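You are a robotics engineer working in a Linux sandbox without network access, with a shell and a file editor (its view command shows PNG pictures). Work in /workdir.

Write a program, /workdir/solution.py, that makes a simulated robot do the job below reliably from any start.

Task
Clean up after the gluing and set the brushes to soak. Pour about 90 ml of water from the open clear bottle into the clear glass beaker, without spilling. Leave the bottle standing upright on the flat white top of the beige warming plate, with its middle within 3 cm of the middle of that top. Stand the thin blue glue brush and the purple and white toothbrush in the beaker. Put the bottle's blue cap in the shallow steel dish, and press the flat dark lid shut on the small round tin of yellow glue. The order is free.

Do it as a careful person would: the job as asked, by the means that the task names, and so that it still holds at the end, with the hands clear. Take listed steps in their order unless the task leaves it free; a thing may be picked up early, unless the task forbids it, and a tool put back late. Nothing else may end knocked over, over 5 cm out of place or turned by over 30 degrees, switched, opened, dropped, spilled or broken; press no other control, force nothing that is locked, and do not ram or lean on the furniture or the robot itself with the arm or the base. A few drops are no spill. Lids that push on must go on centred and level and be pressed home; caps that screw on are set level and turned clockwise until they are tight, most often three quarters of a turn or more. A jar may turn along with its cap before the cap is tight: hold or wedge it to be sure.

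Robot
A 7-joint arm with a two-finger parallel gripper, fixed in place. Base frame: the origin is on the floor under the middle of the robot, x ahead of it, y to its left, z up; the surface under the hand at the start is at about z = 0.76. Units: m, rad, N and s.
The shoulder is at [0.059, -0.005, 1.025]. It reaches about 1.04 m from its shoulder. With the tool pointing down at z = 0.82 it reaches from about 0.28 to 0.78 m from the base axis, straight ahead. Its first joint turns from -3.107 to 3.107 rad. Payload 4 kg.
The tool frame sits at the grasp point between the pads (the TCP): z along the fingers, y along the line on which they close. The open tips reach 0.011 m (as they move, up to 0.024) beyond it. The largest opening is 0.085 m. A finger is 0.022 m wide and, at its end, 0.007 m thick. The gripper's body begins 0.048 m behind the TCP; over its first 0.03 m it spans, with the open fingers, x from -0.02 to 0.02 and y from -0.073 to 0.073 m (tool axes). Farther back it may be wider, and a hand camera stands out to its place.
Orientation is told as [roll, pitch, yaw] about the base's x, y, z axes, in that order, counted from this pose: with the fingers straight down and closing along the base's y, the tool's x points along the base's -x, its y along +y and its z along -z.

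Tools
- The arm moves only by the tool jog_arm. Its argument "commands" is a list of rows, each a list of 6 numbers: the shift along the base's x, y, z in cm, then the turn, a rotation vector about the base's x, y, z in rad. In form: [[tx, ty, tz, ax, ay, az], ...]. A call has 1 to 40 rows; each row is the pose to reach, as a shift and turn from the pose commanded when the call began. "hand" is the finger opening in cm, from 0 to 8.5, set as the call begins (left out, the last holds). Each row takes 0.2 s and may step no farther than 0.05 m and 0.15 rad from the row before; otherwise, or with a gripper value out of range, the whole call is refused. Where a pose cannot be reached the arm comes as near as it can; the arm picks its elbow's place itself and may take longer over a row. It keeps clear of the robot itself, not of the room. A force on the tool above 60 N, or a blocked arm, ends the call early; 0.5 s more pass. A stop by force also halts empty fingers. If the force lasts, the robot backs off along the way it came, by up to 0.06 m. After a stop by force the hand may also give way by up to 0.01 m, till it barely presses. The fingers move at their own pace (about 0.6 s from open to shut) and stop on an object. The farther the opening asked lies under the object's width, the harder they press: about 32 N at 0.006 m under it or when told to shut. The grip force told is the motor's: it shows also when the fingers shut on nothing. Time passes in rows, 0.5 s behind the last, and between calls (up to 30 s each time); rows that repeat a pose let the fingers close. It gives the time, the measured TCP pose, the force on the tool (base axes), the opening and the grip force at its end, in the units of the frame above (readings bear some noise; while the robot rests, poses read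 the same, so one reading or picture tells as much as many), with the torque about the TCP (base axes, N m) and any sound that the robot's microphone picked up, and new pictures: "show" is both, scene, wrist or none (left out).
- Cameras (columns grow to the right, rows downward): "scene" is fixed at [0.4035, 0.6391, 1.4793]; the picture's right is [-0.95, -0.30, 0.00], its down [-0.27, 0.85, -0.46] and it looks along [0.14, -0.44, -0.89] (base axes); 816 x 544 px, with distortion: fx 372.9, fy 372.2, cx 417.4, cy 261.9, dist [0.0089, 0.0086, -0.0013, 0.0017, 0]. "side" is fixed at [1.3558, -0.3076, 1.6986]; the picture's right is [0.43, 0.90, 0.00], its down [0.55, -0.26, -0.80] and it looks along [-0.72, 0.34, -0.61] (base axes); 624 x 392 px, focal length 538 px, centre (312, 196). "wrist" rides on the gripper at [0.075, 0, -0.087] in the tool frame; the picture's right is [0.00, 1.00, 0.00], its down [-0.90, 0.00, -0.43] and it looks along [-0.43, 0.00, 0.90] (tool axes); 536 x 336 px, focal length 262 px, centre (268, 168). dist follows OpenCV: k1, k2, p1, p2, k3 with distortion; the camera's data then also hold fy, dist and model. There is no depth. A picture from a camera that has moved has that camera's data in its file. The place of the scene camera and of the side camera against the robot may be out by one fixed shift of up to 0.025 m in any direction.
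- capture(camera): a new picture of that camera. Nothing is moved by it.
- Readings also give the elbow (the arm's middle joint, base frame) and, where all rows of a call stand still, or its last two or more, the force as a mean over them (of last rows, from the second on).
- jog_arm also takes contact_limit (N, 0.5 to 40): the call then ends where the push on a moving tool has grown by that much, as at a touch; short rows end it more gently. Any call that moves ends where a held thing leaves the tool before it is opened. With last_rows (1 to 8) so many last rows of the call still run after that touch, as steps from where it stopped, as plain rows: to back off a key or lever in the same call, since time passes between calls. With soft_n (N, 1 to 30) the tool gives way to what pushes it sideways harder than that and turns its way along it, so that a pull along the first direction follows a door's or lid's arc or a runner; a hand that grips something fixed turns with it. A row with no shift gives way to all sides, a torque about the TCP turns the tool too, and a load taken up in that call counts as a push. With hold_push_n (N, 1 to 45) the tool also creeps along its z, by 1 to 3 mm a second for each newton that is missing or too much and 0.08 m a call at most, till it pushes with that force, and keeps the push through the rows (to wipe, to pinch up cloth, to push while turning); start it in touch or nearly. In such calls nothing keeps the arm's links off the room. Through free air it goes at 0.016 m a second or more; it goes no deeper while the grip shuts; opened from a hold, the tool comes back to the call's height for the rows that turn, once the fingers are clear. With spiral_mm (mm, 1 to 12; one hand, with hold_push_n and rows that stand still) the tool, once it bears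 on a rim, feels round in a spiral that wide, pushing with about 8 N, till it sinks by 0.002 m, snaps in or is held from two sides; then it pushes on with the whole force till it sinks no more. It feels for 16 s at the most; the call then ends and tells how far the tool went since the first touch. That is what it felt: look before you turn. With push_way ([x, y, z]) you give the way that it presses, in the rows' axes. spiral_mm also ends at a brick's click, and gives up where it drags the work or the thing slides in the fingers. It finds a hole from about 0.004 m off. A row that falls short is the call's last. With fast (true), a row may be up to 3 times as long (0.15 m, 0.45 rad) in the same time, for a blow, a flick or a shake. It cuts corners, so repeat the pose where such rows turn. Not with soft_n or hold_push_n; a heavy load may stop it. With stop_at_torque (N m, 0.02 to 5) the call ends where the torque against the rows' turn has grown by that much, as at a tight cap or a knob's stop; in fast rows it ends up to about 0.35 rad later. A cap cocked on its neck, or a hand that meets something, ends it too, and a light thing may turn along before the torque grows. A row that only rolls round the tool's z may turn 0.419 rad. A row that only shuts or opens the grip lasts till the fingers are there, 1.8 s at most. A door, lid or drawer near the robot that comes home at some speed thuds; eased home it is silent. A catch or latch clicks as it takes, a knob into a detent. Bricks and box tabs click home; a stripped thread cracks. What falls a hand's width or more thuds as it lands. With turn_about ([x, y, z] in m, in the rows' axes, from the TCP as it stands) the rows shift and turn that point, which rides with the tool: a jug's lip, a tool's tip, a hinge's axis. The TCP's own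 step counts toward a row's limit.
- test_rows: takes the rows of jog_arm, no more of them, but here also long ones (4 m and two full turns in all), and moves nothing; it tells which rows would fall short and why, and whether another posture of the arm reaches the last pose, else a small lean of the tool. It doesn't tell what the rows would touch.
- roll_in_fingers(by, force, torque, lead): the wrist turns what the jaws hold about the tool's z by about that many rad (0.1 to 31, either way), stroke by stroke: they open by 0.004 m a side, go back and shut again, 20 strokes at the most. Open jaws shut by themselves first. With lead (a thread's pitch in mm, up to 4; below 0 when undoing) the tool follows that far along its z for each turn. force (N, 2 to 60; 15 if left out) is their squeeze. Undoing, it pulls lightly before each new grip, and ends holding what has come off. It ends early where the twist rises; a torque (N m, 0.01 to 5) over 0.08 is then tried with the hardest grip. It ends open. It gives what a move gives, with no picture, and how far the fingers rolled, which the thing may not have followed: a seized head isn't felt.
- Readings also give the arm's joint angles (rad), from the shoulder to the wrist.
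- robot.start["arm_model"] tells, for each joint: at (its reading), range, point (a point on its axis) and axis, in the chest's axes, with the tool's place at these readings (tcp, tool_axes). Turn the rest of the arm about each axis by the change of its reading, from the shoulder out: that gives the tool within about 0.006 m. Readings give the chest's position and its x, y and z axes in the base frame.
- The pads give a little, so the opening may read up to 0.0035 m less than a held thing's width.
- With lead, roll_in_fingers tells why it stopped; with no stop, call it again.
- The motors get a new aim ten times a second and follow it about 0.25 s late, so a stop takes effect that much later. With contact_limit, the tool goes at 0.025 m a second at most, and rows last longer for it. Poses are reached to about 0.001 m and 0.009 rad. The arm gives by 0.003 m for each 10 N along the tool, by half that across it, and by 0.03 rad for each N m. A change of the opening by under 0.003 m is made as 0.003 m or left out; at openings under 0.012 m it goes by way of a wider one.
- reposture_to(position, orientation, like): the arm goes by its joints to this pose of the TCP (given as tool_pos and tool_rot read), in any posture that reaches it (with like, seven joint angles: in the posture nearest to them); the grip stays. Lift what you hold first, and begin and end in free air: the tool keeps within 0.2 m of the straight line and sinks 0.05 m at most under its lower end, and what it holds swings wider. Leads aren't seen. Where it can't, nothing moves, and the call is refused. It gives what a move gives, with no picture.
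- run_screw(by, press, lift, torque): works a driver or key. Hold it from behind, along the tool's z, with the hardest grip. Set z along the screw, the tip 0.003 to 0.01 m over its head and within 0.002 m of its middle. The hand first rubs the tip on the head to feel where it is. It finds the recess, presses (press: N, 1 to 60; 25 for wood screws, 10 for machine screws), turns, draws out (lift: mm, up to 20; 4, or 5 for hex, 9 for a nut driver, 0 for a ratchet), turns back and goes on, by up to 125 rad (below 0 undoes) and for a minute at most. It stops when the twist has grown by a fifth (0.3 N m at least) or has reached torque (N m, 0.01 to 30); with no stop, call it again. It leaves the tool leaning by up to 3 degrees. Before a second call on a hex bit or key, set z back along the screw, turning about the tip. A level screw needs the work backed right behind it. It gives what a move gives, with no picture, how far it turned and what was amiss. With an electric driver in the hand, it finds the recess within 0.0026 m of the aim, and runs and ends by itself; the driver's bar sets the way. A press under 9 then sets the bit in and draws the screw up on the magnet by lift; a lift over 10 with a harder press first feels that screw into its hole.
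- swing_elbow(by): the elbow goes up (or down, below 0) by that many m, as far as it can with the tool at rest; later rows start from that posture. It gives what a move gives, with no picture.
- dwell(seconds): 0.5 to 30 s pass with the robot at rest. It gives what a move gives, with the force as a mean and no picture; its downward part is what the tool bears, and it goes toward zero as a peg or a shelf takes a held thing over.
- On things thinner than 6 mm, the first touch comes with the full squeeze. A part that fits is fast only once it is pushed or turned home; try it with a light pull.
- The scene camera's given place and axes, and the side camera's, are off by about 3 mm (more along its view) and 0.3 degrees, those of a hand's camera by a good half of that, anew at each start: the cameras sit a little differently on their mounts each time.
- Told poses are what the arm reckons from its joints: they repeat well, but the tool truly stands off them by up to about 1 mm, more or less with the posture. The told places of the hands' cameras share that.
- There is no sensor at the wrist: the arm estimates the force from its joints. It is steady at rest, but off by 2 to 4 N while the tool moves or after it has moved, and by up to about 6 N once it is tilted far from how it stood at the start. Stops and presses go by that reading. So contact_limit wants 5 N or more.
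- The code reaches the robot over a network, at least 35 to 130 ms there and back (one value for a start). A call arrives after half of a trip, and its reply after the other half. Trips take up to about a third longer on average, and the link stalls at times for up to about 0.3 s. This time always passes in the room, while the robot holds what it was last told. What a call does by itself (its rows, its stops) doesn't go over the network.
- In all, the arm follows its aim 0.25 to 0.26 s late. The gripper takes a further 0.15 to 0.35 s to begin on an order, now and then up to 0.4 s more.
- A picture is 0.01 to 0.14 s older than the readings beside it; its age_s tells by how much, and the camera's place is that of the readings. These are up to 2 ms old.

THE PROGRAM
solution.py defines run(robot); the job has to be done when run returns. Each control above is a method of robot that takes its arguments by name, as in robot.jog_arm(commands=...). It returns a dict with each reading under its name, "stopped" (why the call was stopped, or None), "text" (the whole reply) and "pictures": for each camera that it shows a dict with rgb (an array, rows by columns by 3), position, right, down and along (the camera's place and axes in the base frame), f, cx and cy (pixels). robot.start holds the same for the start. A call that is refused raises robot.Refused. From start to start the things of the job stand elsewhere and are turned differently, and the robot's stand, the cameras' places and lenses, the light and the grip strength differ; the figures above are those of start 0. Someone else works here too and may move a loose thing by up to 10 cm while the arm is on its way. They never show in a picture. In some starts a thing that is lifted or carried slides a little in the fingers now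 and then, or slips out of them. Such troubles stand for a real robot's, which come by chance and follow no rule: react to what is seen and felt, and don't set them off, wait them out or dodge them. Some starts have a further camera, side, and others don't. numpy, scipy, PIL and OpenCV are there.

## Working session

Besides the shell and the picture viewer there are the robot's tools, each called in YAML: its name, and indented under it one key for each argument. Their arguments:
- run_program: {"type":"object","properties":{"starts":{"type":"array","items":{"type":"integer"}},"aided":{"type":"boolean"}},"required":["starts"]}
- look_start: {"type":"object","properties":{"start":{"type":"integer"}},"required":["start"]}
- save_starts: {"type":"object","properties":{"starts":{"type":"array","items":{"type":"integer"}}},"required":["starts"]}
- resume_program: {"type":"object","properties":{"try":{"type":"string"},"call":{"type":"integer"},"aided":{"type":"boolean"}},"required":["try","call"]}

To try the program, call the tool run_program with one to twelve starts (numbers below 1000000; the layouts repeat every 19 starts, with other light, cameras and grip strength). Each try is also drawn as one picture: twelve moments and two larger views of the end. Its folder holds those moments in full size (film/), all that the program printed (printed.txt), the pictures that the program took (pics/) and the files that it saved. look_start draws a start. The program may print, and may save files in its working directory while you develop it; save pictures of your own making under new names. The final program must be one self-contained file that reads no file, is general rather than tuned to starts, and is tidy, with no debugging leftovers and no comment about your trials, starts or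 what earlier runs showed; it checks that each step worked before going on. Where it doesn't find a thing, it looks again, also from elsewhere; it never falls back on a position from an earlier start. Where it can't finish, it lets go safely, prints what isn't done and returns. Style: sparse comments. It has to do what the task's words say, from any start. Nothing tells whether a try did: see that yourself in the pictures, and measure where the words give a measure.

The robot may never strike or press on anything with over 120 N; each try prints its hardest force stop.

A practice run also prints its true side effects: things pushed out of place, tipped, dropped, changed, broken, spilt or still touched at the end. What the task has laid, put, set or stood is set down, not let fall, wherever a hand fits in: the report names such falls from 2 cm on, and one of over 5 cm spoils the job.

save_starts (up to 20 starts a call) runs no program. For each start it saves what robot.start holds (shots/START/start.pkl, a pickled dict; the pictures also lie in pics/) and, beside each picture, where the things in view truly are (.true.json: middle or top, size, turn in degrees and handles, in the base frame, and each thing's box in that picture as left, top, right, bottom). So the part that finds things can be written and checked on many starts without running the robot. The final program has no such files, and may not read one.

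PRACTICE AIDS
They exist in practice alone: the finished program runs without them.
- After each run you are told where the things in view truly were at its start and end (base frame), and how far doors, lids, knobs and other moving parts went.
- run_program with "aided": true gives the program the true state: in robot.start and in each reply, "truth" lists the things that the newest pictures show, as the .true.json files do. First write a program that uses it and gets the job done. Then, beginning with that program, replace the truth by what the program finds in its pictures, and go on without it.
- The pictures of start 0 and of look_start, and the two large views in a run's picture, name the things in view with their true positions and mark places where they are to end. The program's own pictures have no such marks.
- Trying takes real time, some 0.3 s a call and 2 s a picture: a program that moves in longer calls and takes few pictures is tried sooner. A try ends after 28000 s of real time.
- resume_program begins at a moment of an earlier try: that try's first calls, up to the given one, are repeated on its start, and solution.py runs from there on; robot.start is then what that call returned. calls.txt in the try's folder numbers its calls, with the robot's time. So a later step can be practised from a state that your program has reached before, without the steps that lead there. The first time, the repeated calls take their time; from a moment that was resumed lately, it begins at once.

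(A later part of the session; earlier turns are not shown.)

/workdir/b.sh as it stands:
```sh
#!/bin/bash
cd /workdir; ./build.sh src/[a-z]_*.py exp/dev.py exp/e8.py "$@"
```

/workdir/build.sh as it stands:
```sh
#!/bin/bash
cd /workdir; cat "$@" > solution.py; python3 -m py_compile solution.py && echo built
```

run_program:
  starts: [95,96,102,107]
  aided: true

```text
start 95: the program ran to its end; ended at 484 s after 268 calls; force stops 0; side effects: none; picture: runs/012_start95/film.png
truly, at the start (base frame, m): rinse bottle middle [0.366, 0.1, 0.828], turned -100.0 degrees; lab beaker middle [0.312, 0.324, 0.807], turned 52.0 degrees; warming plate top [0.547, -0.03, 0.834], turned -90.0 degrees; glue brush middle [0.318, 0.451, 0.766], turned 47.0 degrees; toothbrush middle [0.334, 0.576, 0.765], turned -9.0 degrees; cap middle [0.48, 0.52, 0.773], turned -90.0 degrees; screw dish middle [0.435, 0.4, 0.774], turned -90.0 degrees; tin of ultraviolet glue middle [0.768, 0.264, 0.77], turned -113.0 degrees; cell charger plug middle [0.268, 0.2, 0.865], turned 90.0 degrees; cell charger cord middle [0.353, 0.182, 0.775]; warming plate plug middle [0.268, 0.0, 0.865], turned 90.0 degrees; glue tin lid middle [0.5, 0.29, 0.764], turned -90.0 degrees
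truly, at the end (base frame, m): rinse bottle middle [0.547, -0.028, 0.902], turned -176.0 degrees; lab beaker middle [0.312, 0.324, 0.807], turned 52.0 degrees; warming plate top [0.547, -0.03, 0.834], turned -90.0 degrees; glue brush middle [0.31, 0.332, 0.825], turned -33.0 degrees; toothbrush middle [0.335, 0.316, 0.847], turned 173.0 degrees; cap middle [0.434, 0.401, 0.782], turned -104.0 degrees; screw dish middle [0.435, 0.4, 0.774], turned -90.0 degrees; tin of ultraviolet glue middle [0.768, 0.264, 0.77], turned -113.0 degrees; cell charger plug middle [0.268, 0.2, 0.865], turned 90.0 degrees; cell charger cord middle [0.353, 0.182, 0.775]; warming plate plug middle [0.268, 0.0, 0.865], turned 90.0 degrees
truly, parts that move: cell charger key slides from 0 (shut) to 2 (open) mm: -0 at the start, -0 to -0 on the way, -0 at the end; warming plate dial turns from -90 (shut) to 90 (open) degrees: -90 at the start, -90 to -90 on the way, -90 at the end; ultraviolet box lid turns from 0 (shut) to 100 (open) degrees: -0 at the start, -0 to -0 on the way, -0 at the end; ultraviolet lamp box key slides from 0 (shut) to 2 (open) mm: -0 at the start, -0 to -0 on the way, -0 at the end; alcohol dish slides from 0 (shut) to 7 (open) mm: -0 at the start, -0 to -0 on the way, -0 at the end; warming plate key slides from 0 (shut) to 2 (open) mm: -0 at the start, -0 to -0 on the way, -0 at the end; screen cleaner spray trigger turns from 0 (shut) to 20 (open) degrees: -0 at the start, -0 to -0 on the way, -0 at the end
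The job is done.

start 96: the program ran to its end; ended at 1768 s after 1265 calls; force stops 0; side effects: none; picture: runs/012_start96/film.png
truly, at the start (base frame, m): rinse bottle middle [0.506, 0.276, 0.828], turned -27.0 degrees; lab beaker middle [0.381, 0.263, 0.807], turned -7.0 degrees; warming plate top [0.647, -0.08, 0.834], turned -90.0 degrees; glue brush middle [0.627, 0.471, 0.766], turned 89.0 degrees; toothbrush middle [0.44, 0.49, 0.765], turned 0.0 degrees; cap middle [0.58, 0.47, 0.773], turned -90.0 degrees; screw dish middle [0.421, 0.395, 0.774], turned -166.0 degrees; tin of ultraviolet glue middle [0.86, 0.18, 0.77], turned 72.0 degrees; cell charger plug middle [0.368, 0.15, 0.865], turned 90.0 degrees; warming plate plug middle [0.368, -0.05, 0.865], turned 90.0 degrees; cell charger cord middle [0.453, 0.131, 0.775]; warming plate cord middle [0.458, -0.069, 0.774]
truly, at the end (base frame, m): rinse bottle middle [0.648, -0.079, 0.902], turned -125.0 degrees; lab beaker middle [0.381, 0.263, 0.807], turned -7.0 degrees; warming plate top [0.647, -0.08, 0.834], turned -90.0 degrees; glue brush middle [0.382, 0.255, 0.825], turned 106.0 degrees; toothbrush middle [0.371, 0.284, 0.847], turned -43.0 degrees; cap middle [0.422, 0.396, 0.782], turned -91.0 degrees; screw dish middle [0.421, 0.395, 0.774], turned -167.0 degrees; tin of ultraviolet glue middle [0.836, 0.167, 0.77], turned 72.0 degrees; ultraviolet box lid middle [0.649, -0.35, 0.821], turned to -0.0 degrees (shut 0.0, open 100.0); ultraviolet lamp box middle [0.647, -0.35, 0.788], turned 90.0 degrees; screen cleaner spray trigger middle [0.95, -0.211, 0.94], turned to -0.0 degrees (shut 0.0, open 20.0); warming plate middle [0.647, -0.08, 0.797], turned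 90.0 degrees; warming plate dial middle [0.72, -0.058, 0.791], turned to -90.0 degrees (shut -90.0, open 90.0); screen cleaner spray middle [0.95, -0.242, 0.872], turned -90.0 degrees; ultraviolet lamp box plug middle [0.368, -0.32, 0.865], turned 90.0 degrees; ultraviolet lamp box cord middle [0.458, -0.339, 0.774]
truly, parts that move: cell charger key slides from 0 (shut) to 2 (open) mm: -0 at the start, -0 to -0 on the way, -0 at the end; warming plate key slides from 0 (shut) to 2 (open) mm: -0 at the start, -0 to -0 on the way, -0 at the end; ultraviolet box lid turns from 0 (shut) to 100 (open) degrees: -0 at the start, -0 to -0 on the way, -0 at the end; warming plate dial turns from -90 (shut) to 90 (open) degrees: -90 at the start, -90 to -90 on the way, -90 at the end; alcohol dish slides from 0 (shut) to 7 (open) mm: -0 at the start, -0 to -0 on the way, -0 at the end; screen cleaner spray trigger turns from 0 (shut) to 20 (open) degrees: -0 at the start, -0 to -0 on the way, -0 at the end; ultraviolet lamp box key slides from 0 (shut) to 2 (open) mm: -0 at the start, -0 to -0 on the way, -0 at the end
Not done: put the cap in the dish; shut the tin; stand the toothbrush in the beaker

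start 102: the program ran to its end; ended at 503 s after 281 calls; force stops 0; side effects: none; picture: runs/012_start102/film.png
truly, at the start (base frame, m): rinse bottle middle [0.303, -0.398, 0.828], turned -129.0 degrees; lab beaker middle [0.271, -0.188, 0.807], turned -107.0 degrees; warming plate top [0.547, -0.53, 0.834], turned -90.0 degrees; glue brush middle [0.589, -0.134, 0.766], turned -17.0 degrees; toothbrush middle [0.34, 0.04, 0.765], turned 0.0 degrees; cap middle [0.48, 0.02, 0.773], turned -90.0 degrees; screw dish middle [0.435, -0.1, 0.774], turned -90.0 degrees; tin of ultraviolet glue middle [0.771, 0.025, 0.77], turned -119.0 degrees; alcohol dish middle [0.61, -0.02, 0.844], slid to -0.0 (shut 0.0, open 0.007); alcohol dispenser middle [0.61, -0.02, 0.797], turned -90.0 degrees; tool pot middle [0.605, -0.212, 0.809], turned -90.0 degrees; glue tin lid middle [0.5, -0.21, 0.764], turned -90.0 degrees; cell charger plug middle [0.268, -0.3, 0.865], turned 90.0 degrees; black wiping cloth middle [0.395, 0.152, 0.772], its own corners [[0.333, 0.18, 0.764], [0.344, 0.129, 0.782], [0.438, 0.119, 0.791], [0.46, 0.143, 0.76]], 36% lying open; cell charger key middle [0.598, -0.297, 0.786], slid to -0.0 (shut 0.0, open 0.002); cell charger cord middle [0.353, -0.318, 0.775]
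truly, at the end (base frame, m): rinse bottle middle [0.546, -0.523, 0.902], turned -7.0 degrees; lab beaker middle [0.271, -0.188, 0.807], turned -107.0 degrees; warming plate top [0.547, -0.53, 0.834], turned -90.0 degrees; glue brush middle [0.264, -0.193, 0.824], turned 46.0 degrees; toothbrush middle [0.263, -0.213, 0.85], turned 39.0 degrees; cap middle [0.433, -0.101, 0.782], turned -90.0 degrees; screw dish middle [0.435, -0.1, 0.774], turned -90.0 degrees; tin of ultraviolet glue middle [0.772, 0.025, 0.77], turned -119.0 degrees; cell charger plug middle [0.268, -0.3, 0.865], turned 90.0 degrees; cell charger cord middle [0.353, -0.318, 0.775]; black wiping cloth middle [0.395, 0.152, 0.772], its own corners [[0.333, 0.18, 0.764], [0.344, 0.129, 0.782], [0.438, 0.119, 0.791], [0.46, 0.143, 0.76]], 36% lying open; warming plate plug middle [0.268, -0.5, 0.865], turned 90.0 degrees; alcohol dish middle [0.61, -0.02, 0.844], slid to -0.0 (shut 0.0, open 0.007)
truly, parts that move: alcohol dish slides from 0 (shut) to 7 (open) mm: -0 at the start, -0 to -0 on the way, -0 at the end; cell charger key slides from 0 (shut) to 2 (open) mm: -0 at the start, -0 to -0 on the way, -0 at the end; flex cable end turns from -100 (shut) to 100 (open) degrees: -0 at the start, -0 to -0 on the way, -0 at the end; warming plate key slides from 0 (shut) to 2 (open) mm: -0 at the start, -0 to -0 on the way, -0 at the end; warming plate dial turns from -90 (shut) to 90 (open) degrees: -90 at the start, -90 to -90 on the way, -90 at the end; screen cleaner spray trigger turns from 0 (shut) to 20 (open) degrees: -0 at the start, -0 to -0 on the way, -0 at the end; ultraviolet box lid turns from 0 (shut) to 100 (open) degrees: -0 at the start, -0 to -0 on the way, -0 at the end
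The job is done.

start 107: the program ran to its end; ended at 497 s after 268 calls; force stops 0; side effects: none; picture: runs/012_start107/film.png
truly, at the start (base frame, m): rinse bottle middle [0.225, 0.214, 0.828], turned -115.0 degrees; lab beaker middle [0.254, 0.345, 0.807], turned 69.0 degrees; warming plate top [0.497, -0.13, 0.834], turned -90.0 degrees; glue brush middle [0.546, 0.294, 0.766], turned -13.0 degrees; toothbrush middle [0.29, 0.44, 0.765], turned 0.0 degrees; cap middle [0.43, 0.42, 0.773], turned -90.0 degrees; screw dish middle [0.385, 0.3, 0.774], turned -90.0 degrees; tin of ultraviolet glue middle [0.659, 0.194, 0.77], turned 85.0 degrees; alcohol dish middle [0.56, 0.38, 0.844], slid to -0.0 (shut 0.0, open 0.007); tool pot middle [0.555, 0.188, 0.809], turned -90.0 degrees; glue tin lid middle [0.45, 0.19, 0.764], turned -90.0 degrees; alcohol dispenser middle [0.56, 0.38, 0.797], turned -90.0 degrees; cell charger key middle [0.548, 0.103, 0.786], slid to -0.0 (shut 0.0, open 0.002); cell charger middle [0.497, 0.07, 0.774], turned 90.0 degrees; cell charger plug middle [0.218, 0.1, 0.865], turned 90.0 degrees; cell charger cord middle [0.303, 0.082, 0.775]
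truly, at the end (base frame, m): rinse bottle middle [0.494, -0.13, 0.902], turned 125.0 degrees; lab beaker middle [0.254, 0.345, 0.807], turned 69.0 degrees; warming plate top [0.497, -0.13, 0.834], turned -90.0 degrees; glue brush middle [0.249, 0.352, 0.824], turned -10.0 degrees; toothbrush middle [0.276, 0.334, 0.847], turned 165.0 degrees; cap middle [0.383, 0.301, 0.782], turned -90.0 degrees; screw dish middle [0.385, 0.3, 0.774], turned -90.0 degrees; tin of ultraviolet glue middle [0.66, 0.194, 0.77], turned 85.0 degrees; cell charger plug middle [0.218, 0.1, 0.865], turned 90.0 degrees; cell charger cord middle [0.303, 0.082, 0.775]; alcohol dish middle [0.56, 0.38, 0.844], slid to -0.0 (shut 0.0, open 0.007)
truly, parts that move: alcohol dish slides from 0 (shut) to 7 (open) mm: -0 at the start, -0 to -0 on the way, -0 at the end; cell charger key slides from 0 (shut) to 2 (open) mm: -0 at the start, -0 to -0 on the way, -0 at the end; warming plate dial turns from -90 (shut) to 90 (open) degrees: -90 at the start, -90 to -90 on the way, -90 at the end; ultraviolet box lid turns from 0 (shut) to 100 (open) degrees: -0 at the start, -0 to -0 on the way, -0 at the end; screen cleaner spray trigger turns from 0 (shut) to 20 (open) degrees: -0 at the start, -0 to -0 on the way, -0 at the end; warming plate key slides from 0 (shut) to 2 (open) mm: -0 at the start, -0 to -0 on the way, -0 at the end; ultraviolet lamp box key slides from 0 (shut) to 2 (open) mm: -0 at the start, -0 to -0 on the way, -0 at the end
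The job is done.
```

```bash
cd /workdir; cat runs/012_start95/log.txt | cut -c1-250
```

```text
look round survey 0.0
  -> True
pour the water pour 47.1
  plan 90.2 1482 q [-0.8  0.4 -0.8  1.5 -0.1  1.6  2.1] [np.float64(0.455), np.float64(0.048)] 10.1
  detect 20 bottle 1 True [0.365  0.0992] moved 3 err [-1.  -0.8]
  detect 21 bottle 1 True [0.3652 0.0995] moved 0 err [-0.8 -0.5]
  held 22 bottle true-exp (tool mm) [-0.3  0.3 -0.6] 0.0684 23.9
  refit 22 True [-0.2 -0.7  0.3] [-0.    -0.005  0.   ]
  plan 108.3 82 q [ 0.2  0.7 -0.7  1.  -0.   1.5  1.4] [np.float64(0.456), np.float64(0.048)] 1.0
  held 23 bottle true-exp (tool mm) [-0.2  1.5  0.3] 0.0684 23.5
  detect 23 beaker 1 True [0.3118 0.3257] moved 1 err [-0.2  1.7]
  refit 23 True [ 0.3 -0.1  0.1] [ 0.     0.008 -0.   ]
  tilt 115.6 51.6 left None poured 0.0
  held 24 bottle true-exp (tool mm) [-0.8  0.5 -0.6] 0.0684 23.7
  refit 24 True [ 0.  -0.   0.2] [-0.    -0.006  0.   ]
  tilt 117.6 58.1 left None poured 0.0
  held 25 bottle true-exp (tool mm) [-0.6  0.9 -0.6] 0.0684 23.9
  held 26 bottle true-exp (tool mm) [-0.6  0.9 -0.6] 0.0684 23.9
  flow 26 1.6 0.0
  tilt 121.9 62.5 left None poured 0.0
  held 27 bottle true-exp (tool mm) [-0.3  1.8 -0.8] 0.0684 24.4
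  held 28 bottle true-exp (tool mm) [-0.3  1.8 -0.8] 0.0684 24.4
  flow 28 1.6 0.01
  tilt 126.0 65.7 left None poured 0.0
  held 29 bottle true-exp (tool mm) [-0.   0.9 -0.4] 0.0684 24.1
  held 30 bottle true-exp (tool mm) [-0.   0.9 -0.4] 0.0684 24.1
  flow 30 2.0 -0.01
  tilt 129.9 68.3 left None poured 0.0
  held 31 bottle true-exp (tool mm) [-0.5  1.5 -0.7] 0.0684 23.6
  held 32 bottle true-exp (tool mm) [-0.5  1.5 -0.7] 0.0684 23.6
  flow 32 1.8 0.0
  tilt 133.8 70.3 left None poured 0.0
  held 33 bottle true-exp (tool mm) [-0.5  1.  -0.6] 0.0684 23.7
  held 34 bottle true-exp (tool mm) [-0.5  1.  -0.6] 0.0684 23.7
  flow 34 1.9 -0.01
  tilt 137.8 72.1 left None poured 0.0
  held 35 bottle true-exp (tool mm) [-0.1  1.3 -0.7] 0.0684 24.0
  held 36 bottle true-exp (tool mm) [-0.1  1.3 -0.7] 0.0684 24.0
  flow 36 1.7 0.01
  tilt 141.7 73.7 left None poured 0.0
  held 37 bottle true-exp (tool mm) [-0.2  0.8 -0.8] 0.0684 24.0
  held 38 bottle true-exp (tool mm) [-0.2  0.8 -0.8] 0.0684 24.0
  flow 38 1.6 0.0
  tilt 145.6 75.3 left None poured 0.0
  held 39 bottle true-exp (tool mm) [-0.3  1.1 -0.3] 0.0684 24.0
  held 40 bottle true-exp (tool mm) [-0.3  1.1 -0.3] 0.0684 24.0
  flow 40 2.8 0.02
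  tilt 149.5 76.8 left None poured 0.0
  held 41 bottle true-exp (tool mm) [ 0.2  1.  -0.6] 0.0684 24.0
  held 42 bottle true-exp (tool mm) [ 0.2  1.  -0.6] 0.0684 24.0
  flow 42 1.7 -0.01
  tilt 153.4 78.3 left None poured 0.0
  held 43 bottle true-exp (tool mm) [-0.3  0.6 -0.2] 0.0684 24.3
  held 44 bottle true-exp (tool mm) [-0.3  0.6 -0.2] 0.0684 24.3
  flow 44 4.5 -0.01
  tilt 157.4 79.9 left None poured 0.0
  held 45 bottle true-exp (tool mm) [ 0.1  0.9 -1.2] 0.0684 23.3
  held 46 bottle true-exp (tool mm) [ 0.5  0.9 -0.3] 0.0684 23.3
  flow 46 3.4 0.01
  tilt 161.4 81.4 left None poured 0.0
  held 47 bottle true-exp (tool mm) [-0.6  1.9 -1. ] 0.0684 23.9
  held 48 bottle true-exp (tool mm) [-0.6  1.9 -1. ] 0.0684 23.9
  flow 48 1.7 0.0
  tilt 165.3 82.9 left None poured 0.0
  held 49 bottle true-exp (tool mm) [-0.2  1.8  0.2] 0.0684 23.2
  held 50 bottle true-exp (tool mm) [-0.2  1.8  0.2] 0.0684 23.2
  flow 50 1.3 0.0
  tilt 169.2 84.5 left None poured 0.0
  held 51 bottle true-exp (tool mm) [-0.4  1.4  0.2] 0.0684 24.3
  held 52 bottle true-exp (tool mm) [-0.9  1.4 -0.7] 0.0684 24.3
  flow 52 21.4 -0.01
  tilt 177.0 91.5 left 135.24600268345574 poured 0.0
  tilt 185.6 28.6 left 135.24600268345574 poured 0.0
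  held 53 bottle true-exp (tool mm) [ 0.5  1.7 -1.2] 0.0684 23.7
   gauge 53 [49.25  9.63]
  refit 53 True [ 0.5  0.2 -0.5] [ 0.     0.006 -0.   ]
  tilt 197.7 89.3 left 65.24600268345577 poured 49.24669537580405
  held 54 bottle true-exp (tool mm) [-1.   1.3  0.3] 0.0684 23.7
  refit 54 True [0.  0.1 0.4] [-0.    -0.007  0.   ]
  tilt 204.8 99.9 left 65.24600268345577 poured 49.24669537580405
  tilt 213.9 28.6 left 65.24600268345577 poured 49.24669537580405
  held 55 bottle true-exp (tool mm) [-0.6  1.1 -1.6] 0.0684 23.3
   gauge 55 [99.33 11.01]
  -> True
pour the water <lambda> 220.7
  -> True
park the bottle park_bottle 220.7
  plan 225.1 6 q [-1.1  0.4 -0.7  1.9 -1.   0.9  1.9] [np.float64(0.435), np.float64(0.122)] 0.2
  held 56 bottle true-exp (tool mm) [-0.   0.7 -0.6] 0.0684 24.2
  refit 56 True [-0.3  0.  -0.5] [ 0.     0.005 -0.   ]
  jog 231.0 [ 0.547  -0.0278  0.9018] 1.0 | force: [-0.5, 0.5, 1.5] | wrist_torque: [-0.15, 0.21, -0.14] | finger_gap: 0.0684 | finger_force: 23.2 | stopped in row 10: the force on the tool changed by as much as was asked; the commanded pose now lies
  -> True
park the bottle bottle_parked 237.0
  plan 242.8 1 q [-0.3  0.1 -0.1  1.6 -0.1  1.1  0.3] [np.float64(0.894), np.float64(0.089)] 0.1
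  detect 58 bottle 2 True [ 0.5478 -0.0259] moved 2 err [0.8 2.1]
  -> True
put the cap in the dish stow_cap 244.7
  plan 252.3 10 q [ 0.9  0.8 -0.   0.7  0.1  1.6 -0.7] [np.float64(0.401), np.float64(0.074)] 0.4
  detect 59 cap 1 True [0.4799 0.522 ] moved 2 err [-0.1  2. ]
  plan 268.3 0 q [ 0.9  0.5  0.   1.2  0.1  1.4 -0.9] [np.float64(0.602), np.float64(0.065)] 0.2
  held 60 cap true-exp (tool mm) [-0.8 -0.1 -0.6] 0.0455 24.0
  detect 60 dish 1 True [0.4349 0.4016] moved 2 err [-0.1  1.6]
  jog 275.3 [0.4339 0.4019 0.8011] 5.3 | force: [-1.5, 0.4, 2.7] | wrist_torque: [-0.11, -0.12, 0.01] | finger_gap: 0.0455 | finger_force: 23.9 | stopped in row 10: the force on the tool changed by as much as was asked; the commanded pose now lies on
  -> True
put the cap in the dish cap_stowed 281.8
  plan 285.7 13 q [ 0.7  0.3 -0.   1.5 -0.   1.1  0.1] [np.float64(0.97), np.float64(0.067)] 0.1
  detect 62 dish 2 False False moved False err False
  detect 62 cap 2 True [0.4328 0.4037] moved 3 err [-1.2  2.7]
  -> True
shut the tin shut_tin 287.5
  plan 296.8 192 q [ 0.8  0.5  0.   1.2  0.3  1.5 -1.6] [np.float64(0.564), np.float64(0.079)] 0.3
  detect 63 lid 1 True [0.5008 0.2916] moved 2 err [0.8 1.6]
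  plan 314.4 0 q [ 0.5  0.8  0.   0.7  0.1  1.4 -0.5] [np.float64(0.615), np.float64(0.106)] 0.3
  held 64 lid true-exp (tool mm) [0.8 0.6 0.7] 0.0633 23.8
  detect 64 tin 1 True [0.7674 0.2656] moved 0 err [-0.6  1.6]
  refit 64 True [ 0.1 -1.   2.3] [-0.    -0.093  0.   ]
  plan 338.9 13 q [ 0.3  0.8 -0.   0.7 -0.1  1.5  0.4] [np.float64(0.456), np.float64(0.092)] 0.2
  detect 65 lid 1 True [0.7661 0.2657] moved 1 err [-1.9  1.7]
  jog 349.8 [0.7648 0.2644 0.7873] t: 349.8 | force: [-7.7, -3.8, 21.2] | wrist_torque: [-0.15, 0.41, -0.02] | finger_gap: 0.0 | finger_force: 14.1 | heard: snap
  -> True
shut the tin tin_shut 353.6
  plan 355.0 8 q [ 0.3  0.8 -0.   0.7 -0.   1.6  0.3] [np.float64(0.471), np.float64(0.122)] 0.1
  detect 67 lid 2 True [0.7677 0.2669] moved 2 err [-0.3  2.9]
  -> True
stand the glue brush in the beaker soak 356.8
  plan 362.4 24 q [ 1.   0.5 -0.   1.1  0.   1.5 -0.2] [np.float64(0.509), np.float64(0.056)] 0.3
  detect 68 glue brush 1 True [0.3168 0.4523] moved 1 err [-1.2  1.3]
  plan 385.0 68 q [ 1.   0.6 -0.5  1.2  0.7  1.7 -2. ] [np.float64(0.384), np.float64(0.06)] 0.3
  held 69 glue brush true-exp (tool mm) [1.  0.5 0.1] 0.0118 23.5
  detect 69 beaker 1 True [0.3128 0.326 ] moved 1 err [0.8 2. ]
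  held 70 glue brush true-exp (tool mm) [0.8 0.  0.1] 0.0118 23.5
  -> True
stand the glue brush in the beaker soaking 408.4
  plan 415.4 13 q [ 0.7 -0.1 -0.1  1.9 -0.   1.   0.1] [np.float64(0.63), np.float64(0.039)] 0.1
  detect 72 beaker 2 True [0.3124 0.3275] moved 2 err [0.4 3.5]
   find_standing 72 0.99
  -> True
stand the toothbrush in the beaker soak 417.1
  plan 424.8 16 q [ 1.2  0.8 -0.4  0.7  0.6  1.7 -1.6] [np.float64(0.32), np.float64(0.037)] 0.5
  detect 73 toothbrush 1 True [0.3376 0.5772] moved 3 err [3.6 1.2]
  plan 452.7 71 q [-0.   0.5 -0.7  1.4 -0.1  1.7  2.2] [np.float64(0.394), np.float64(0.05)] 0.4
  held 74 toothbrush true-exp (tool mm) [-4.8  0.4 -0.6] 0.0137 24.5
  detect 74 beaker 1 True [0.3124 0.3248] moved 3 err [0.4 0.8]
  held 75 toothbrush true-exp (tool mm) [-4.6  0.2  0.1] 0.0137 23.9
  -> True
stand the toothbrush in the beaker soaking 475.3
  plan 482.2 13 q [ 0.7 -0.1 -0.1  1.9 -0.   1.   0.1] [np.float64(0.627), np.float64(0.039)] 0.1
  detect 77 beaker 2 True [0.3114 0.3277] moved 3 err [-0.6  3.7]
   find_standing 77 0.93
  -> True
The job is done.
```

View /workdir/runs/012_start95/film.png

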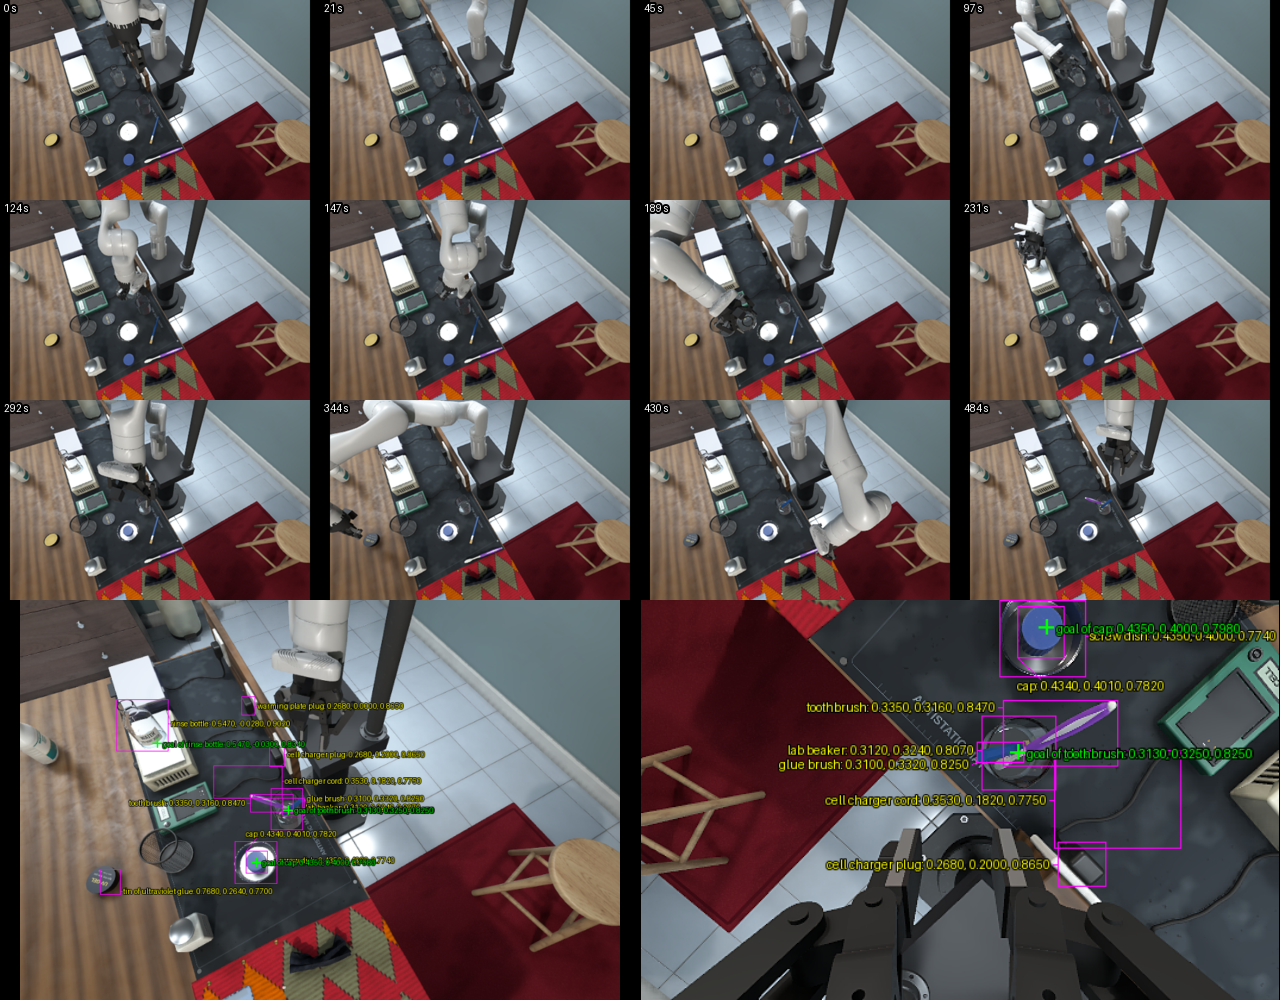

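```bash
cd /workdir && cat > lg.sh <<'E'
#!/bin/bash
# lg.sh run start : compact log
grep -v -E "^  (held .* bottle|plan|-> True)" runs/$1_start$2/log.txt | sed -E 's/\| wrist_torque[^|]*//; s/the force on the tool changed.*//; s/np.float64//g' | awk '/^  tilt/&&/left None/{t=$3;next} /^  flow/{printf " %s:%s/%s",t,$3,$4; n=1; next} {if(n)print ""; n=0; print}' | cut -c1-${3:-220}
E
chmod +x lg.sh; ./lg.sh 012 102 400; echo; ./lg.sh 012 107 400 | head -30
```

```text
look round survey 0.0
pour the water pour 47.7
  detect 20 bottle 1 True [ 0.3055 -0.3967] moved 3 err [2.5 1.3]
  detect 21 bottle 1 True [ 0.3045 -0.3971] moved 1 err [1.5 0.9]
  refit 22 True [-1.6  0.2  5.6] [-0.    -0.002  0.   ]
  detect 23 beaker 1 True [ 0.2747 -0.1895] moved 4 err [ 3.7 -1.5]
  refit 23 True [ 0.1 -0.2  0.1] [0.    0.001 0.   ]
  refit 24 True [0.3 0.4 0.3] [ 0.     0.001 -0.   ]
 58.1:2.3/0.01 62.5:2.1/-0.02 65.7:2.3/0.03 68.3:2.2/-0.02 70.3:2.3/0.01 72.1:2.0/0.03 73.7:3.0/0.01 75.3:2.1/-0.02 76.8:2.2/0.0 78.3:2.4/0.01 79.9:2.1/0.0 81.4:2.1/-0.04 82.9:19.5/0.01
  tilt 166.1 89.3 left 150.2460026834557 poured 0.0
  tilt 174.7 28.6 left 150.2460026834557 poured 0.0
   gauge 51 [57.59  1.81]
  refit 51 True [-0.2 -0.4 -0.4] [0.    0.002 0.   ]
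  tilt 187.3 87.7 left 80.2460026834557 poured 57.59359289712677
  refit 52 True [ 0.5 -0.  -0.1] [ 0.    -0.004 -0.   ]
  tilt 192.5 94.7 left 80.2460026834557 poured 57.59359289712677
  tilt 201.3 28.6 left 80.2460026834557 poured 57.59359289712677
   gauge 53 [95.15  4.56]
pour the water <lambda> 208.4
park the bottle park_bottle 208.4
  refit 54 True [-0.5  0.1  0.1] [-0.     0.005 -0.   ]
  jog 219.2 [ 0.5447 -0.5218  0.9022] 19.2 | force: [1.9, -0.2, 5.2] | finger_gap: 0.0692 | finger_force: 21.9 | stopped in row 13: 
park the bottle bottle_parked 225.2
  detect 56 bottle 2 True [ 0.5442 -0.5219] moved 4 err [-1.8  1.1]
put the cap in the dish stow_cap 232.5
  detect 57 cap 1 True [0.4804 0.0195] moved 1 err [ 0.4 -0.5]
  held 58 cap true-exp (tool mm) [-1.1  0.4 -0.2] 0.0468 22.2
  detect 58 dish 1 True [ 0.4336 -0.1008] moved 1 err [-1.4 -0.8]
  jog 262.3 [ 0.4329 -0.1009  0.7999] 262.3 | force: [1.7, -0.2, 1.6] | finger_gap: 0.0468 | finger_force: 22.3 | stopped in row 10: 
put the cap in the dish cap_stowed 268.7
  detect 60 dish 2 False False moved False err False
  detect 60 cap 2 True [ 0.4318 -0.1014] moved 2 err [-1.2 -0.4]
shut the tin shut_tin 271.8
  detect 61 lid 1 True [ 0.5003 -0.2106] moved 2 err [ 0.3 -0.6]
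  held 62 lid true-exp (tool mm) [-0.1  0.1 -0.7] 0.0633 21.3
  detect 62 tin 1 True [0.7699 0.0238] moved 0 err [-1.1 -1.2]
  refit 62 True [-3.1  0.6  5.2] [ 0.    -0.012 -0.   ]
  detect 63 lid 1 True [0.7696 0.0257] moved 2 err [-2.4  1.7]
  jog 333.5 [0.7696 0.0257 0.7856] t: 333.5 | force: [-8.2, 0.3, 25.4] | finger_gap: 0.0 | finger_force: 12.7 | heard: snap
shut the tin tin_shut 337.1
  detect 65 lid 2 True [0.7711 0.0241] moved 2 err [-0.9 -0.9]
stand the glue brush in the beaker soak 343.0
  detect 66 glue brush 1 True [ 0.5884 -0.1343] moved 2 err [-0.6 -0.3]
  held 67 glue brush true-exp (tool mm) [ 0.7 -0.6  0.5] 0.012 22.2
  detect 67 beaker 1 True [ 0.2709 -0.19  ] moved 4 err [-0.1 -2. ]
  held 68 glue brush true-exp (tool mm) [ 0.5 -0.6  0.9] 0.012 21.9
stand the glue brush in the beaker soaking 394.3
  detect 70 beaker 2 True [ 0.2704 -0.1901] moved 1 err [-0.6 -2.1]
   find_standing 70 0.97
stand the toothbrush in the beaker soak 402.0
  detect 71 toothbrush 1 True [0.3433 0.0393] moved 1 err [ 3.3 -0.7]
  jog 438.6 [0.4456 0.022  0.7883]  438.6 | force: [1.4, 0.3, 0.9] | finger_gap: 0.0129 | finger_force: 21.7 | stopped in row 11: 
  detect 72 toothbrush 1 True [0.459  0.0215] moved 1 err [ 4.  -0.5]
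  held 73 toothbrush true-exp (tool mm) [-4.  -0.5  0.2] 0.0137 21.6
  detect 73 beaker 1 True [ 0.2712 -0.1896] moved 1 err [ 0.2 -1.6]
  held 74 toothbrush true-exp (tool mm) [-3.8 -0.4  0.8] 0.0137 21.5
stand the toothbrush in the beaker soaking 497.8
  detect 76 beaker 2 True [ 0.2697 -0.19  ] moved 2 err [-1.3 -2. ]
   find_standing 76 0.95
The job is done.

look round survey 0.0
pour the water pour 48.0
  detect 20 bottle 1 True [0.2276 0.2132] moved 4 err [ 2.6 -0.8]
  detect 21 bottle 1 True [0.2275 0.2131] moved 0 err [ 2.5 -0.9]
  refit 22 True [-1.3 -0.3  5.8] [-0.    -0.007 -0.   ]
  detect 23 beaker 1 True [0.2574 0.3487] moved 5 err [3.4 3.7]
  refit 23 True [ 0.5  0.1 -0. ] [ 0.     0.008 -0.   ]
  refit 24 True [0.1 0.2 0.3] [-0.    -0.004  0.   ]
 58.1:2.2/-0.01 62.5:2.2/-0.01 65.7:2.4/-0.01 68.3:2.4/0.01 70.3:2.0/0.01 72.1:1.9/-0.02 73.7:2.2/-0.01 75.3:2.0/0.01 76.8:2.0/-0.01 78.3:2.2/0.02 79.9:1.9/0.03 81.4:1.9/0.0 82.9:1.9/0.02 84.5:27.3/0.02
  tilt 176.5 91.5 left 135.24600268345574 poured 0.0
  tilt 185.2 28.6 left 135.24600268345574 poured 0.0
   gauge 53 [52.59  3.71]
  refit 53 True [-0.1 -0.3 -0.4] [0.    0.006 0.   ]
  tilt 197.3 89.3 left 65.24600268345577 poured 52.58545438433314
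  refit 54 True [ 0.  -0.   0.1] [-0.    -0.002 -0.   ]
  tilt 204.1 99.0 left 65.24600268345577 poured 52.58545438433314
  tilt 213.1 28.6 left 65.24600268345577 poured 52.58545438433314
   gauge 55 [95.15 27.97]
pour the water <lambda> 219.7
park the bottle park_bottle 219.7
  refit 56 True [-0.5  0.2 -0.1] [-0.  0. -0.]
  jog 232.0 [ 0.492  -0.1316  0.9028] 32.0 | force: [1.1, -2.2, -2.6] | finger_gap: 0.0684 | finger_force: 36.3 | stopped in row 12: 
park the bottle bottle_parked 238.1
  detect 58 bottle 2 True [ 0.4928 -0.1288] moved 2 err [-1.2  1.2]
put the cap in the dish stow_cap 245.4
  detect 59 cap 1 True [0.4292 0.4207] moved 2 err [-0.8  0.7]
  held 60 cap true-exp (tool mm) [ 1.3  0.2 -0.1] 0.0469 36.3
  detect 60 dish 1 True [0.3825 0.3007] moved 1 err [-2.5  0.7]
  jog 276.9 [0.3825 0.3008 0.8   ] 6.9 | force: [-1.8, -1.5, 0.7] | finger_gap: 0.0469 | finger_force: 37.1 | stopped in row 10: 
put the cap in the dish cap_stowed 283.7
```

```bash
cd /workdir && ./lg.sh 012 96 300 | head -120
```

```text
look round survey 0.0
pour the water pour 44.4
  detect 20 bottle 1 True [0.5056 0.2774] moved 2 err [-0.4  1.4]
  detect 21 bottle 1 True [0.507  0.2767] moved 2 err [1.  0.7]
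  refit 22 False [0. 0. 0.] [0. 0. 0.]
  detect 23 beaker 1 True [0.3829 0.2599] moved 4 err [ 1.9 -3.1]
  refit 23 False [0. 0. 0.] [0. 0. 0.]
  refit 24 True [-1.  -0.2 -0.8] [-0.     0.163 -0.   ]
 58.1:1.9/0.0 62.5:2.0/0.0 65.7:2.1/0.01 68.3:2.1/0.01 70.3:2.2/0.01 72.1:2.1/0.0 73.7:2.1/0.0 75.3:2.9/-0.01 76.8:60.6/0.0
  tilt 156.3 82.9 left 210.24600268345574 poured 0.0
  tilt 164.4 28.6 left 210.24600268345574 poured 0.0
   gauge 43 [62.6  5.5]
  refit 43 True [ 3.   1.8 -1.8] [ 0.    -0.236  0.   ]
  tilt 176.3 81.4 left 140.2460026834557 poured 62.601731409920404
  refit 44 True [-0.5 -0.5 -1.6] [-0.     0.077 -0.   ]
  tilt 179.9 85.8 left 140.2460026834557 poured 62.601731409920404
  tilt 188.3 28.6 left 140.2460026834557 poured 62.601731409920404
   gauge 45 [46.74  3.32]
  refit 45 True [ 0.2  0.3 -0.1] [-0.    -0.003  0.   ]
  tilt 200.2 84.2 left 112.84773409337613 poured 46.742626119407234
  refit 46 True [-0.4 -0.5  0. ] [ 0.     0.003 -0.   ]
  tilt 205.0 90.8 left 112.84773409337613 poured 46.742626119407234
  tilt 213.5 28.6 left 112.84773409337613 poured 46.742626119407234
   gauge 47 [45.91  4.21]
  refit 47 True [ 0.   0.7 -0. ] [-0.    -0.003 -0.   ]
  tilt 225.8 88.8 left 69.59036021278335 poured 45.90793636727496
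  refit 48 True [ 0.2 -0.6  0.1] [-0.     0.001 -0.   ]
  tilt 233.1 99.6 left 69.59036021278335 poured 45.90793636727496
  tilt 242.0 28.6 left 69.59036021278335 poured 45.90793636727496
   gauge 49 [101.     3.01]
pour the water <lambda> 248.7
park the bottle park_bottle 248.7
  refit 50 True [-0.5  0.1  0.3] [ 0.    -0.002 -0.   ]
  jog 259.8 [ 0.6496 -0.0792  0.9028] : 259.8 | force: [-1.9, 0.0, 0.6] | finger_gap: 0.0698 | finger_force: 37.4 | stopped in row 9: 
park the bottle bottle_parked 265.5
  detect 52 bottle 2 True [ 0.6496 -0.0801] moved 2 err [ 1.6 -1.1]
put the cap in the dish stow_cap 271.1
  detect 53 cap 1 True [0.581  0.4688] moved 3 err [ 1.  -1.2]
  held 54 cap true-exp (tool mm) [-0.8 -0.2  0. ] 0.0468 38.2
  detect 54 dish 1 True [0.4232 0.3957] moved 1 err [2.2 0.7]
  jog 301.3 [0.4223 0.3955 0.8007] 01.3 | force: [-0.8, -0.2, 0.2] | finger_gap: 0.0468 | finger_force: 37.8 | stopped in row 10: 
put the cap in the dish cap_stowed 307.5
  detect 56 dish 2 True [0.2524 0.2868] moved 203 err [-168.6 -108.2]
  detect 56 cap 2 False False moved False err False
  -> False
put the cap in the dish stow_cap 313.2
  detect 62 cap 6 True [0.4227 0.3984] moved 3 err [0.7 2.4]
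  detect 63 cap 1 True [0.4187 0.395 ] moved 5 err [-3.3 -1. ]
  jog 339.9 [0.4186 0.3968 0.7983] 339.9 | force: [-1.2, -1.4, 2.3] | finger_gap: 0.0688 | finger_force: 0.0 | stopped in row 14: 
put the cap in the dish: the hand met something on its way to the cap
  -> False
shut the tin shut_tin 343.2
  detect 64 lid 1 True [0.599  0.2388] moved 3 err [-1.  -1.2]
  held 65 lid true-exp (tool mm) [ 0.8 -0.7  0.1] 0.0629 37.5
  detect 65 tin 1 True [0.8616 0.179 ] moved 2 err [ 1.6 -1. ]
  refit 65 True [ 2.   0.7 -2. ] [-0. -0. -0.]
  jog 379.2 [0.8586 0.1779 0.7987] 9.2 | force: [-1.0, -0.2, 1.2] | finger_gap: 0.0629 | finger_force: 37.0 | stopped in row 9: 
  jog 383.8 [0.8603 0.1774 0.8038] 83.8 | force: [-2.5, -0.8, 1.2] | finger_gap: 0.0629 | finger_force: 37.2 | stopped in row 6: 
  jog 388.5 [0.8596 0.1784 0.8032] 88.5 | force: [-1.8, 0.2, -0.5] | finger_gap: 0.0629 | finger_force: 37.2 | stopped in row 6: 
  jog 393.3 [0.8579 0.1791 0.8039] 393.3 | force: [-0.6, -0.5, 1.4] | finger_gap: 0.0629 | finger_force: 36.8 | stopped in row 6: 
  jog 398.4 [0.8574 0.1776 0.7993] 398.4 | force: [-0.8, -1.1, 2.2] | finger_gap: 0.0623 | finger_force: 36.9 | stopped in row 8: 
  jog 402.9 [0.8583 0.1769 0.8043]  402.9 | force: [-0.8, -0.6, 1.6] | finger_gap: 0.0623 | finger_force: 37.1 | stopped in row 6: 
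  jog 407.6 [0.8593 0.1763 0.8046] 407.6 | force: [-0.9, -0.9, 0.8] | finger_gap: 0.0623 | finger_force: 36.5 | stopped in row 6: 
  jog 412.1 [0.8615 0.1778 0.8047]  412.1 | force: [-0.3, -1.0, 0.9] | finger_gap: 0.0623 | finger_force: 36.7 | stopped in row 6: 
  jog 416.6 [0.8603 0.1788 0.8048]  416.6 | force: [-0.6, -0.5, 0.3] | finger_gap: 0.0623 | finger_force: 36.1 | stopped in row 5: 
  jog 421.1 [0.8594 0.1809 0.804 ] 21.1 | force: [-1.0, 0.0, 0.9] | finger_gap: 0.0623 | finger_force: 36.3 | stopped in row 5: 
  jog 425.6 [0.8578 0.1805 0.8047] 25.6 | force: [-1.6, -0.5, 1.0] | finger_gap: 0.0623 | finger_force: 36.7 | stopped in row 5: 
  jog 430.3 [0.8562 0.1794 0.8044] 430.3 | force: [-0.9, -1.1, 1.6] | finger_gap: 0.0623 | finger_force: 36.7 | stopped in row 6: 
  jog 434.6 [0.8558 0.1771 0.8044]  434.6 | force: [-0.6, -0.5, 1.8] | finger_gap: 0.0623 | finger_force: 36.4 | stopped in row 5: 
  jog 439.2 [0.8557 0.1757 0.8045]  439.2 | force: [-0.9, -0.3, 0.9] | finger_gap: 0.0623 | finger_force: 36.2 | stopped in row 6: 
  jog 443.7 [0.858  0.1751 0.8047] 443.7 | force: [-0.3, -0.1, 1.7] | finger_gap: 0.0623 | finger_force: 36.2 | stopped in row 5: 
  jog 448.3 [0.8593 0.1748 0.8047] 448.3 | force: [-1.2, -0.1, 1.2] | finger_gap: 0.0623 | finger_force: 36.2 | stopped in row 6: 
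  jog 452.9 [0.8606 0.1764 0.8047] 452.9 | force: [-1.4, -0.2, 1.6] | finger_gap: 0.0623 | finger_force: 36.3 | stopped in row 6: 
shut the tin: the lid doesn't go over the tin's rim
  jog 471.1 [0.5978 0.241  0.7844] 471.1 | force: [-0.7, 0.4, 0.3] | finger_gap: 0.0623 | finger_force: 36.3 | stopped in row 9: 
  -> False
shut the tin shut_tin 477.3
  detect 66 lid 1 True [0.5985 0.2388] moved 0 err [-0.5 -1.2]
  held 67 lid true-exp (tool mm) [-0.1 -1.   0.1] 0.0632 37.3
  detect 67 tin 1 True [0.8585 0.1789] moved 3 err [ 1.5 -1.1]
  refit 67 True [ 1.8  1.3 -1.9] [0.    0.002 0.   ]
  jog 510.7 [0.8557 0.1783 0.7985] 510.7 | force: [-1.0, -1.0, 1.5] | finger_gap: 0.0632 | finger_force: 37.5 | stopped in row 8: 
  jog 515.4 [0.8568 0.1778 0.8031] 515.4 | force: [-0.6, -0.6, 1.3] | finger_gap: 0.0632 | finger_force: 37.7 | stopped in row 6: 
  jog 520.0 [0.8559 0.1788 0.8025] 520.0 | force: [-1.4, -0.6, 0.4] | finger_gap: 0.0632 | finger_force: 38.0 | stopped in row 6: 
  jog 524.6 [0.8549 0.1793 0.8036] 524.6 | force: [-3.0, 0.2, 0.9] | finger_gap: 0.0632 | finger_force: 37.5 | stopped in row 6: 
  jog 529.3 [0.854  0.179  0.8022] 529.3 | force: [-1.5, -0.3, 0.5] | finger_gap: 0.0632 | finger_force: 37.1 | stopped in row 6: 
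  jog 533.7 [0.8535 0.1774 0.8039]  533.7 | force: [-0.6, -1.0, 1.0] | finger_gap: 0.0632 | finger_force: 37.6 | stopped in row 5: 
  jog 538.3 [0.8566 0.1775 0.8038] 38.3 | force: [-0.9, 0.2, 0.7] | finger_gap: 0.0632 | finger_force: 37.9 | stopped in row 6: 
  jog 543.0 [0.858  0.1792 0.8034] 43.0 | force: [-1.4, -0.3, 1.9] | finger_gap: 0.0632 | finger_force: 38.0 | stopped in row 6: 
  jog 547.8 [0.8576 0.18   0.8031] 547.8 | force: [-1.2, -1.2, 0.9] | finger_gap: 0.0632 | finger_force: 37.8 | stopped in row 7: 
  jog 552.5 [0.8563 0.1809 0.8028] 52.5 | force: [-1.9, -0.5, 0.9] | finger_gap: 0.0632 | finger_force: 37.8 | stopped in row 6: 
  jog 557.1 [0.8552 0.1804 0.8033] 57.1 | force: [-1.7, -0.4, 0.6] | finger_gap: 0.0632 | finger_force: 38.1 | stopped in row 6: 
  jog 561.8 [0.8533 0.1801 0.8031]  561.8 | force: [0.4, -0.6, 2.1] | finger_gap: 0.0632 | finger_force: 38.3 | stopped in row 6: 
  jog 566.9 [0.8531 0.1788 0.799 ] 566.9 | force: [-0.3, -1.3, 1.3] | finger_gap: 0.0632 | finger_force: 37.1 | stopped in row 8: 
  jog 571.4 [0.8525 0.1772 0.8039] 571.4 | force: [-0.4, -0.7, 0.9] | finger_gap: 0.0632 | finger_force: 37.6 | stopped in row 5: 
  jog 576.0 [0.8539 0.1758 0.8035] 576.0 | force: [-0.4, -0.4, 0.2] | finger_gap: 0.0632 | finger_force: 37.5 | stopped in row 6: 
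  jog 580.9 [0.8565 0.1762 0.8036] 580.9 | force: [0.0, -0.3, 0.4] | finger_gap: 0.0632 | finger_force: 37.2 | stopped in row 7: 
  jog 585.5 [0.858  0.1767 0.8039]  585.5 | force: [-0.9, -0.6, 0.6] | finger_gap: 0.0632 | finger_force: 37.6 | stopped in row 6: 
shut the tin: the lid doesn't go over the tin's rim
  jog 603.6 [0.5972 0.2416 0.7833]  603.6 | force: [-0.7, 0.1, 1.7] | finger_gap: 0.0632 | finger_force: 38.0 | stopped in row 10: 
  -> False
stand the glue brush in the beaker soak 609.5
  detect 68 glue brush 1 True [0.6286 0.4713] moved 1 err [1.6 0.3]
  held 69 glue brush true-exp (tool mm) [-0.3 -1.  -0.2] 0.0121 38.0
  detect 69 beaker 1 True [0.386  0.2644] moved 5 err [5.  1.4]
  held 70 glue brush true-exp (tool mm) [-0.5 -1.  -1.1] 0.0121 37.8
stand the glue brush in the beaker soaking 659.4
  detect 72 beaker 2 True [0.3859 0.2637] moved 1 err [4.9 0.7]
   find_standing 72 0.98
stand the toothbrush in the beaker soak 666.9
  detect 73 toothbrush 1 True [0.4464 0.4889] moved 2 err [ 6.4 -1.1]
  held 74 toothbrush true-exp (tool mm) [-5.8  0.5 -2.3] 0.0136 37.8
  detect 74 beaker 1 True [0.3811 0.26  ] moved 6 err [ 0.1 -3. ]
  held 75 toothbrush true-exp (tool mm) [-5.9 -0.4 -1.8] 0.0136 37.9
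stand the toothbrush in the beaker soaking 713.4
  detect 77 beaker 2 True [0.411  0.3703] moved 114 err [ 30.  107.3]
   find_standing 77 0.0
  -> False
stand the toothbrush in the beaker soak 721.2
  detect 83 toothbrush 6 False False moved False err False
```

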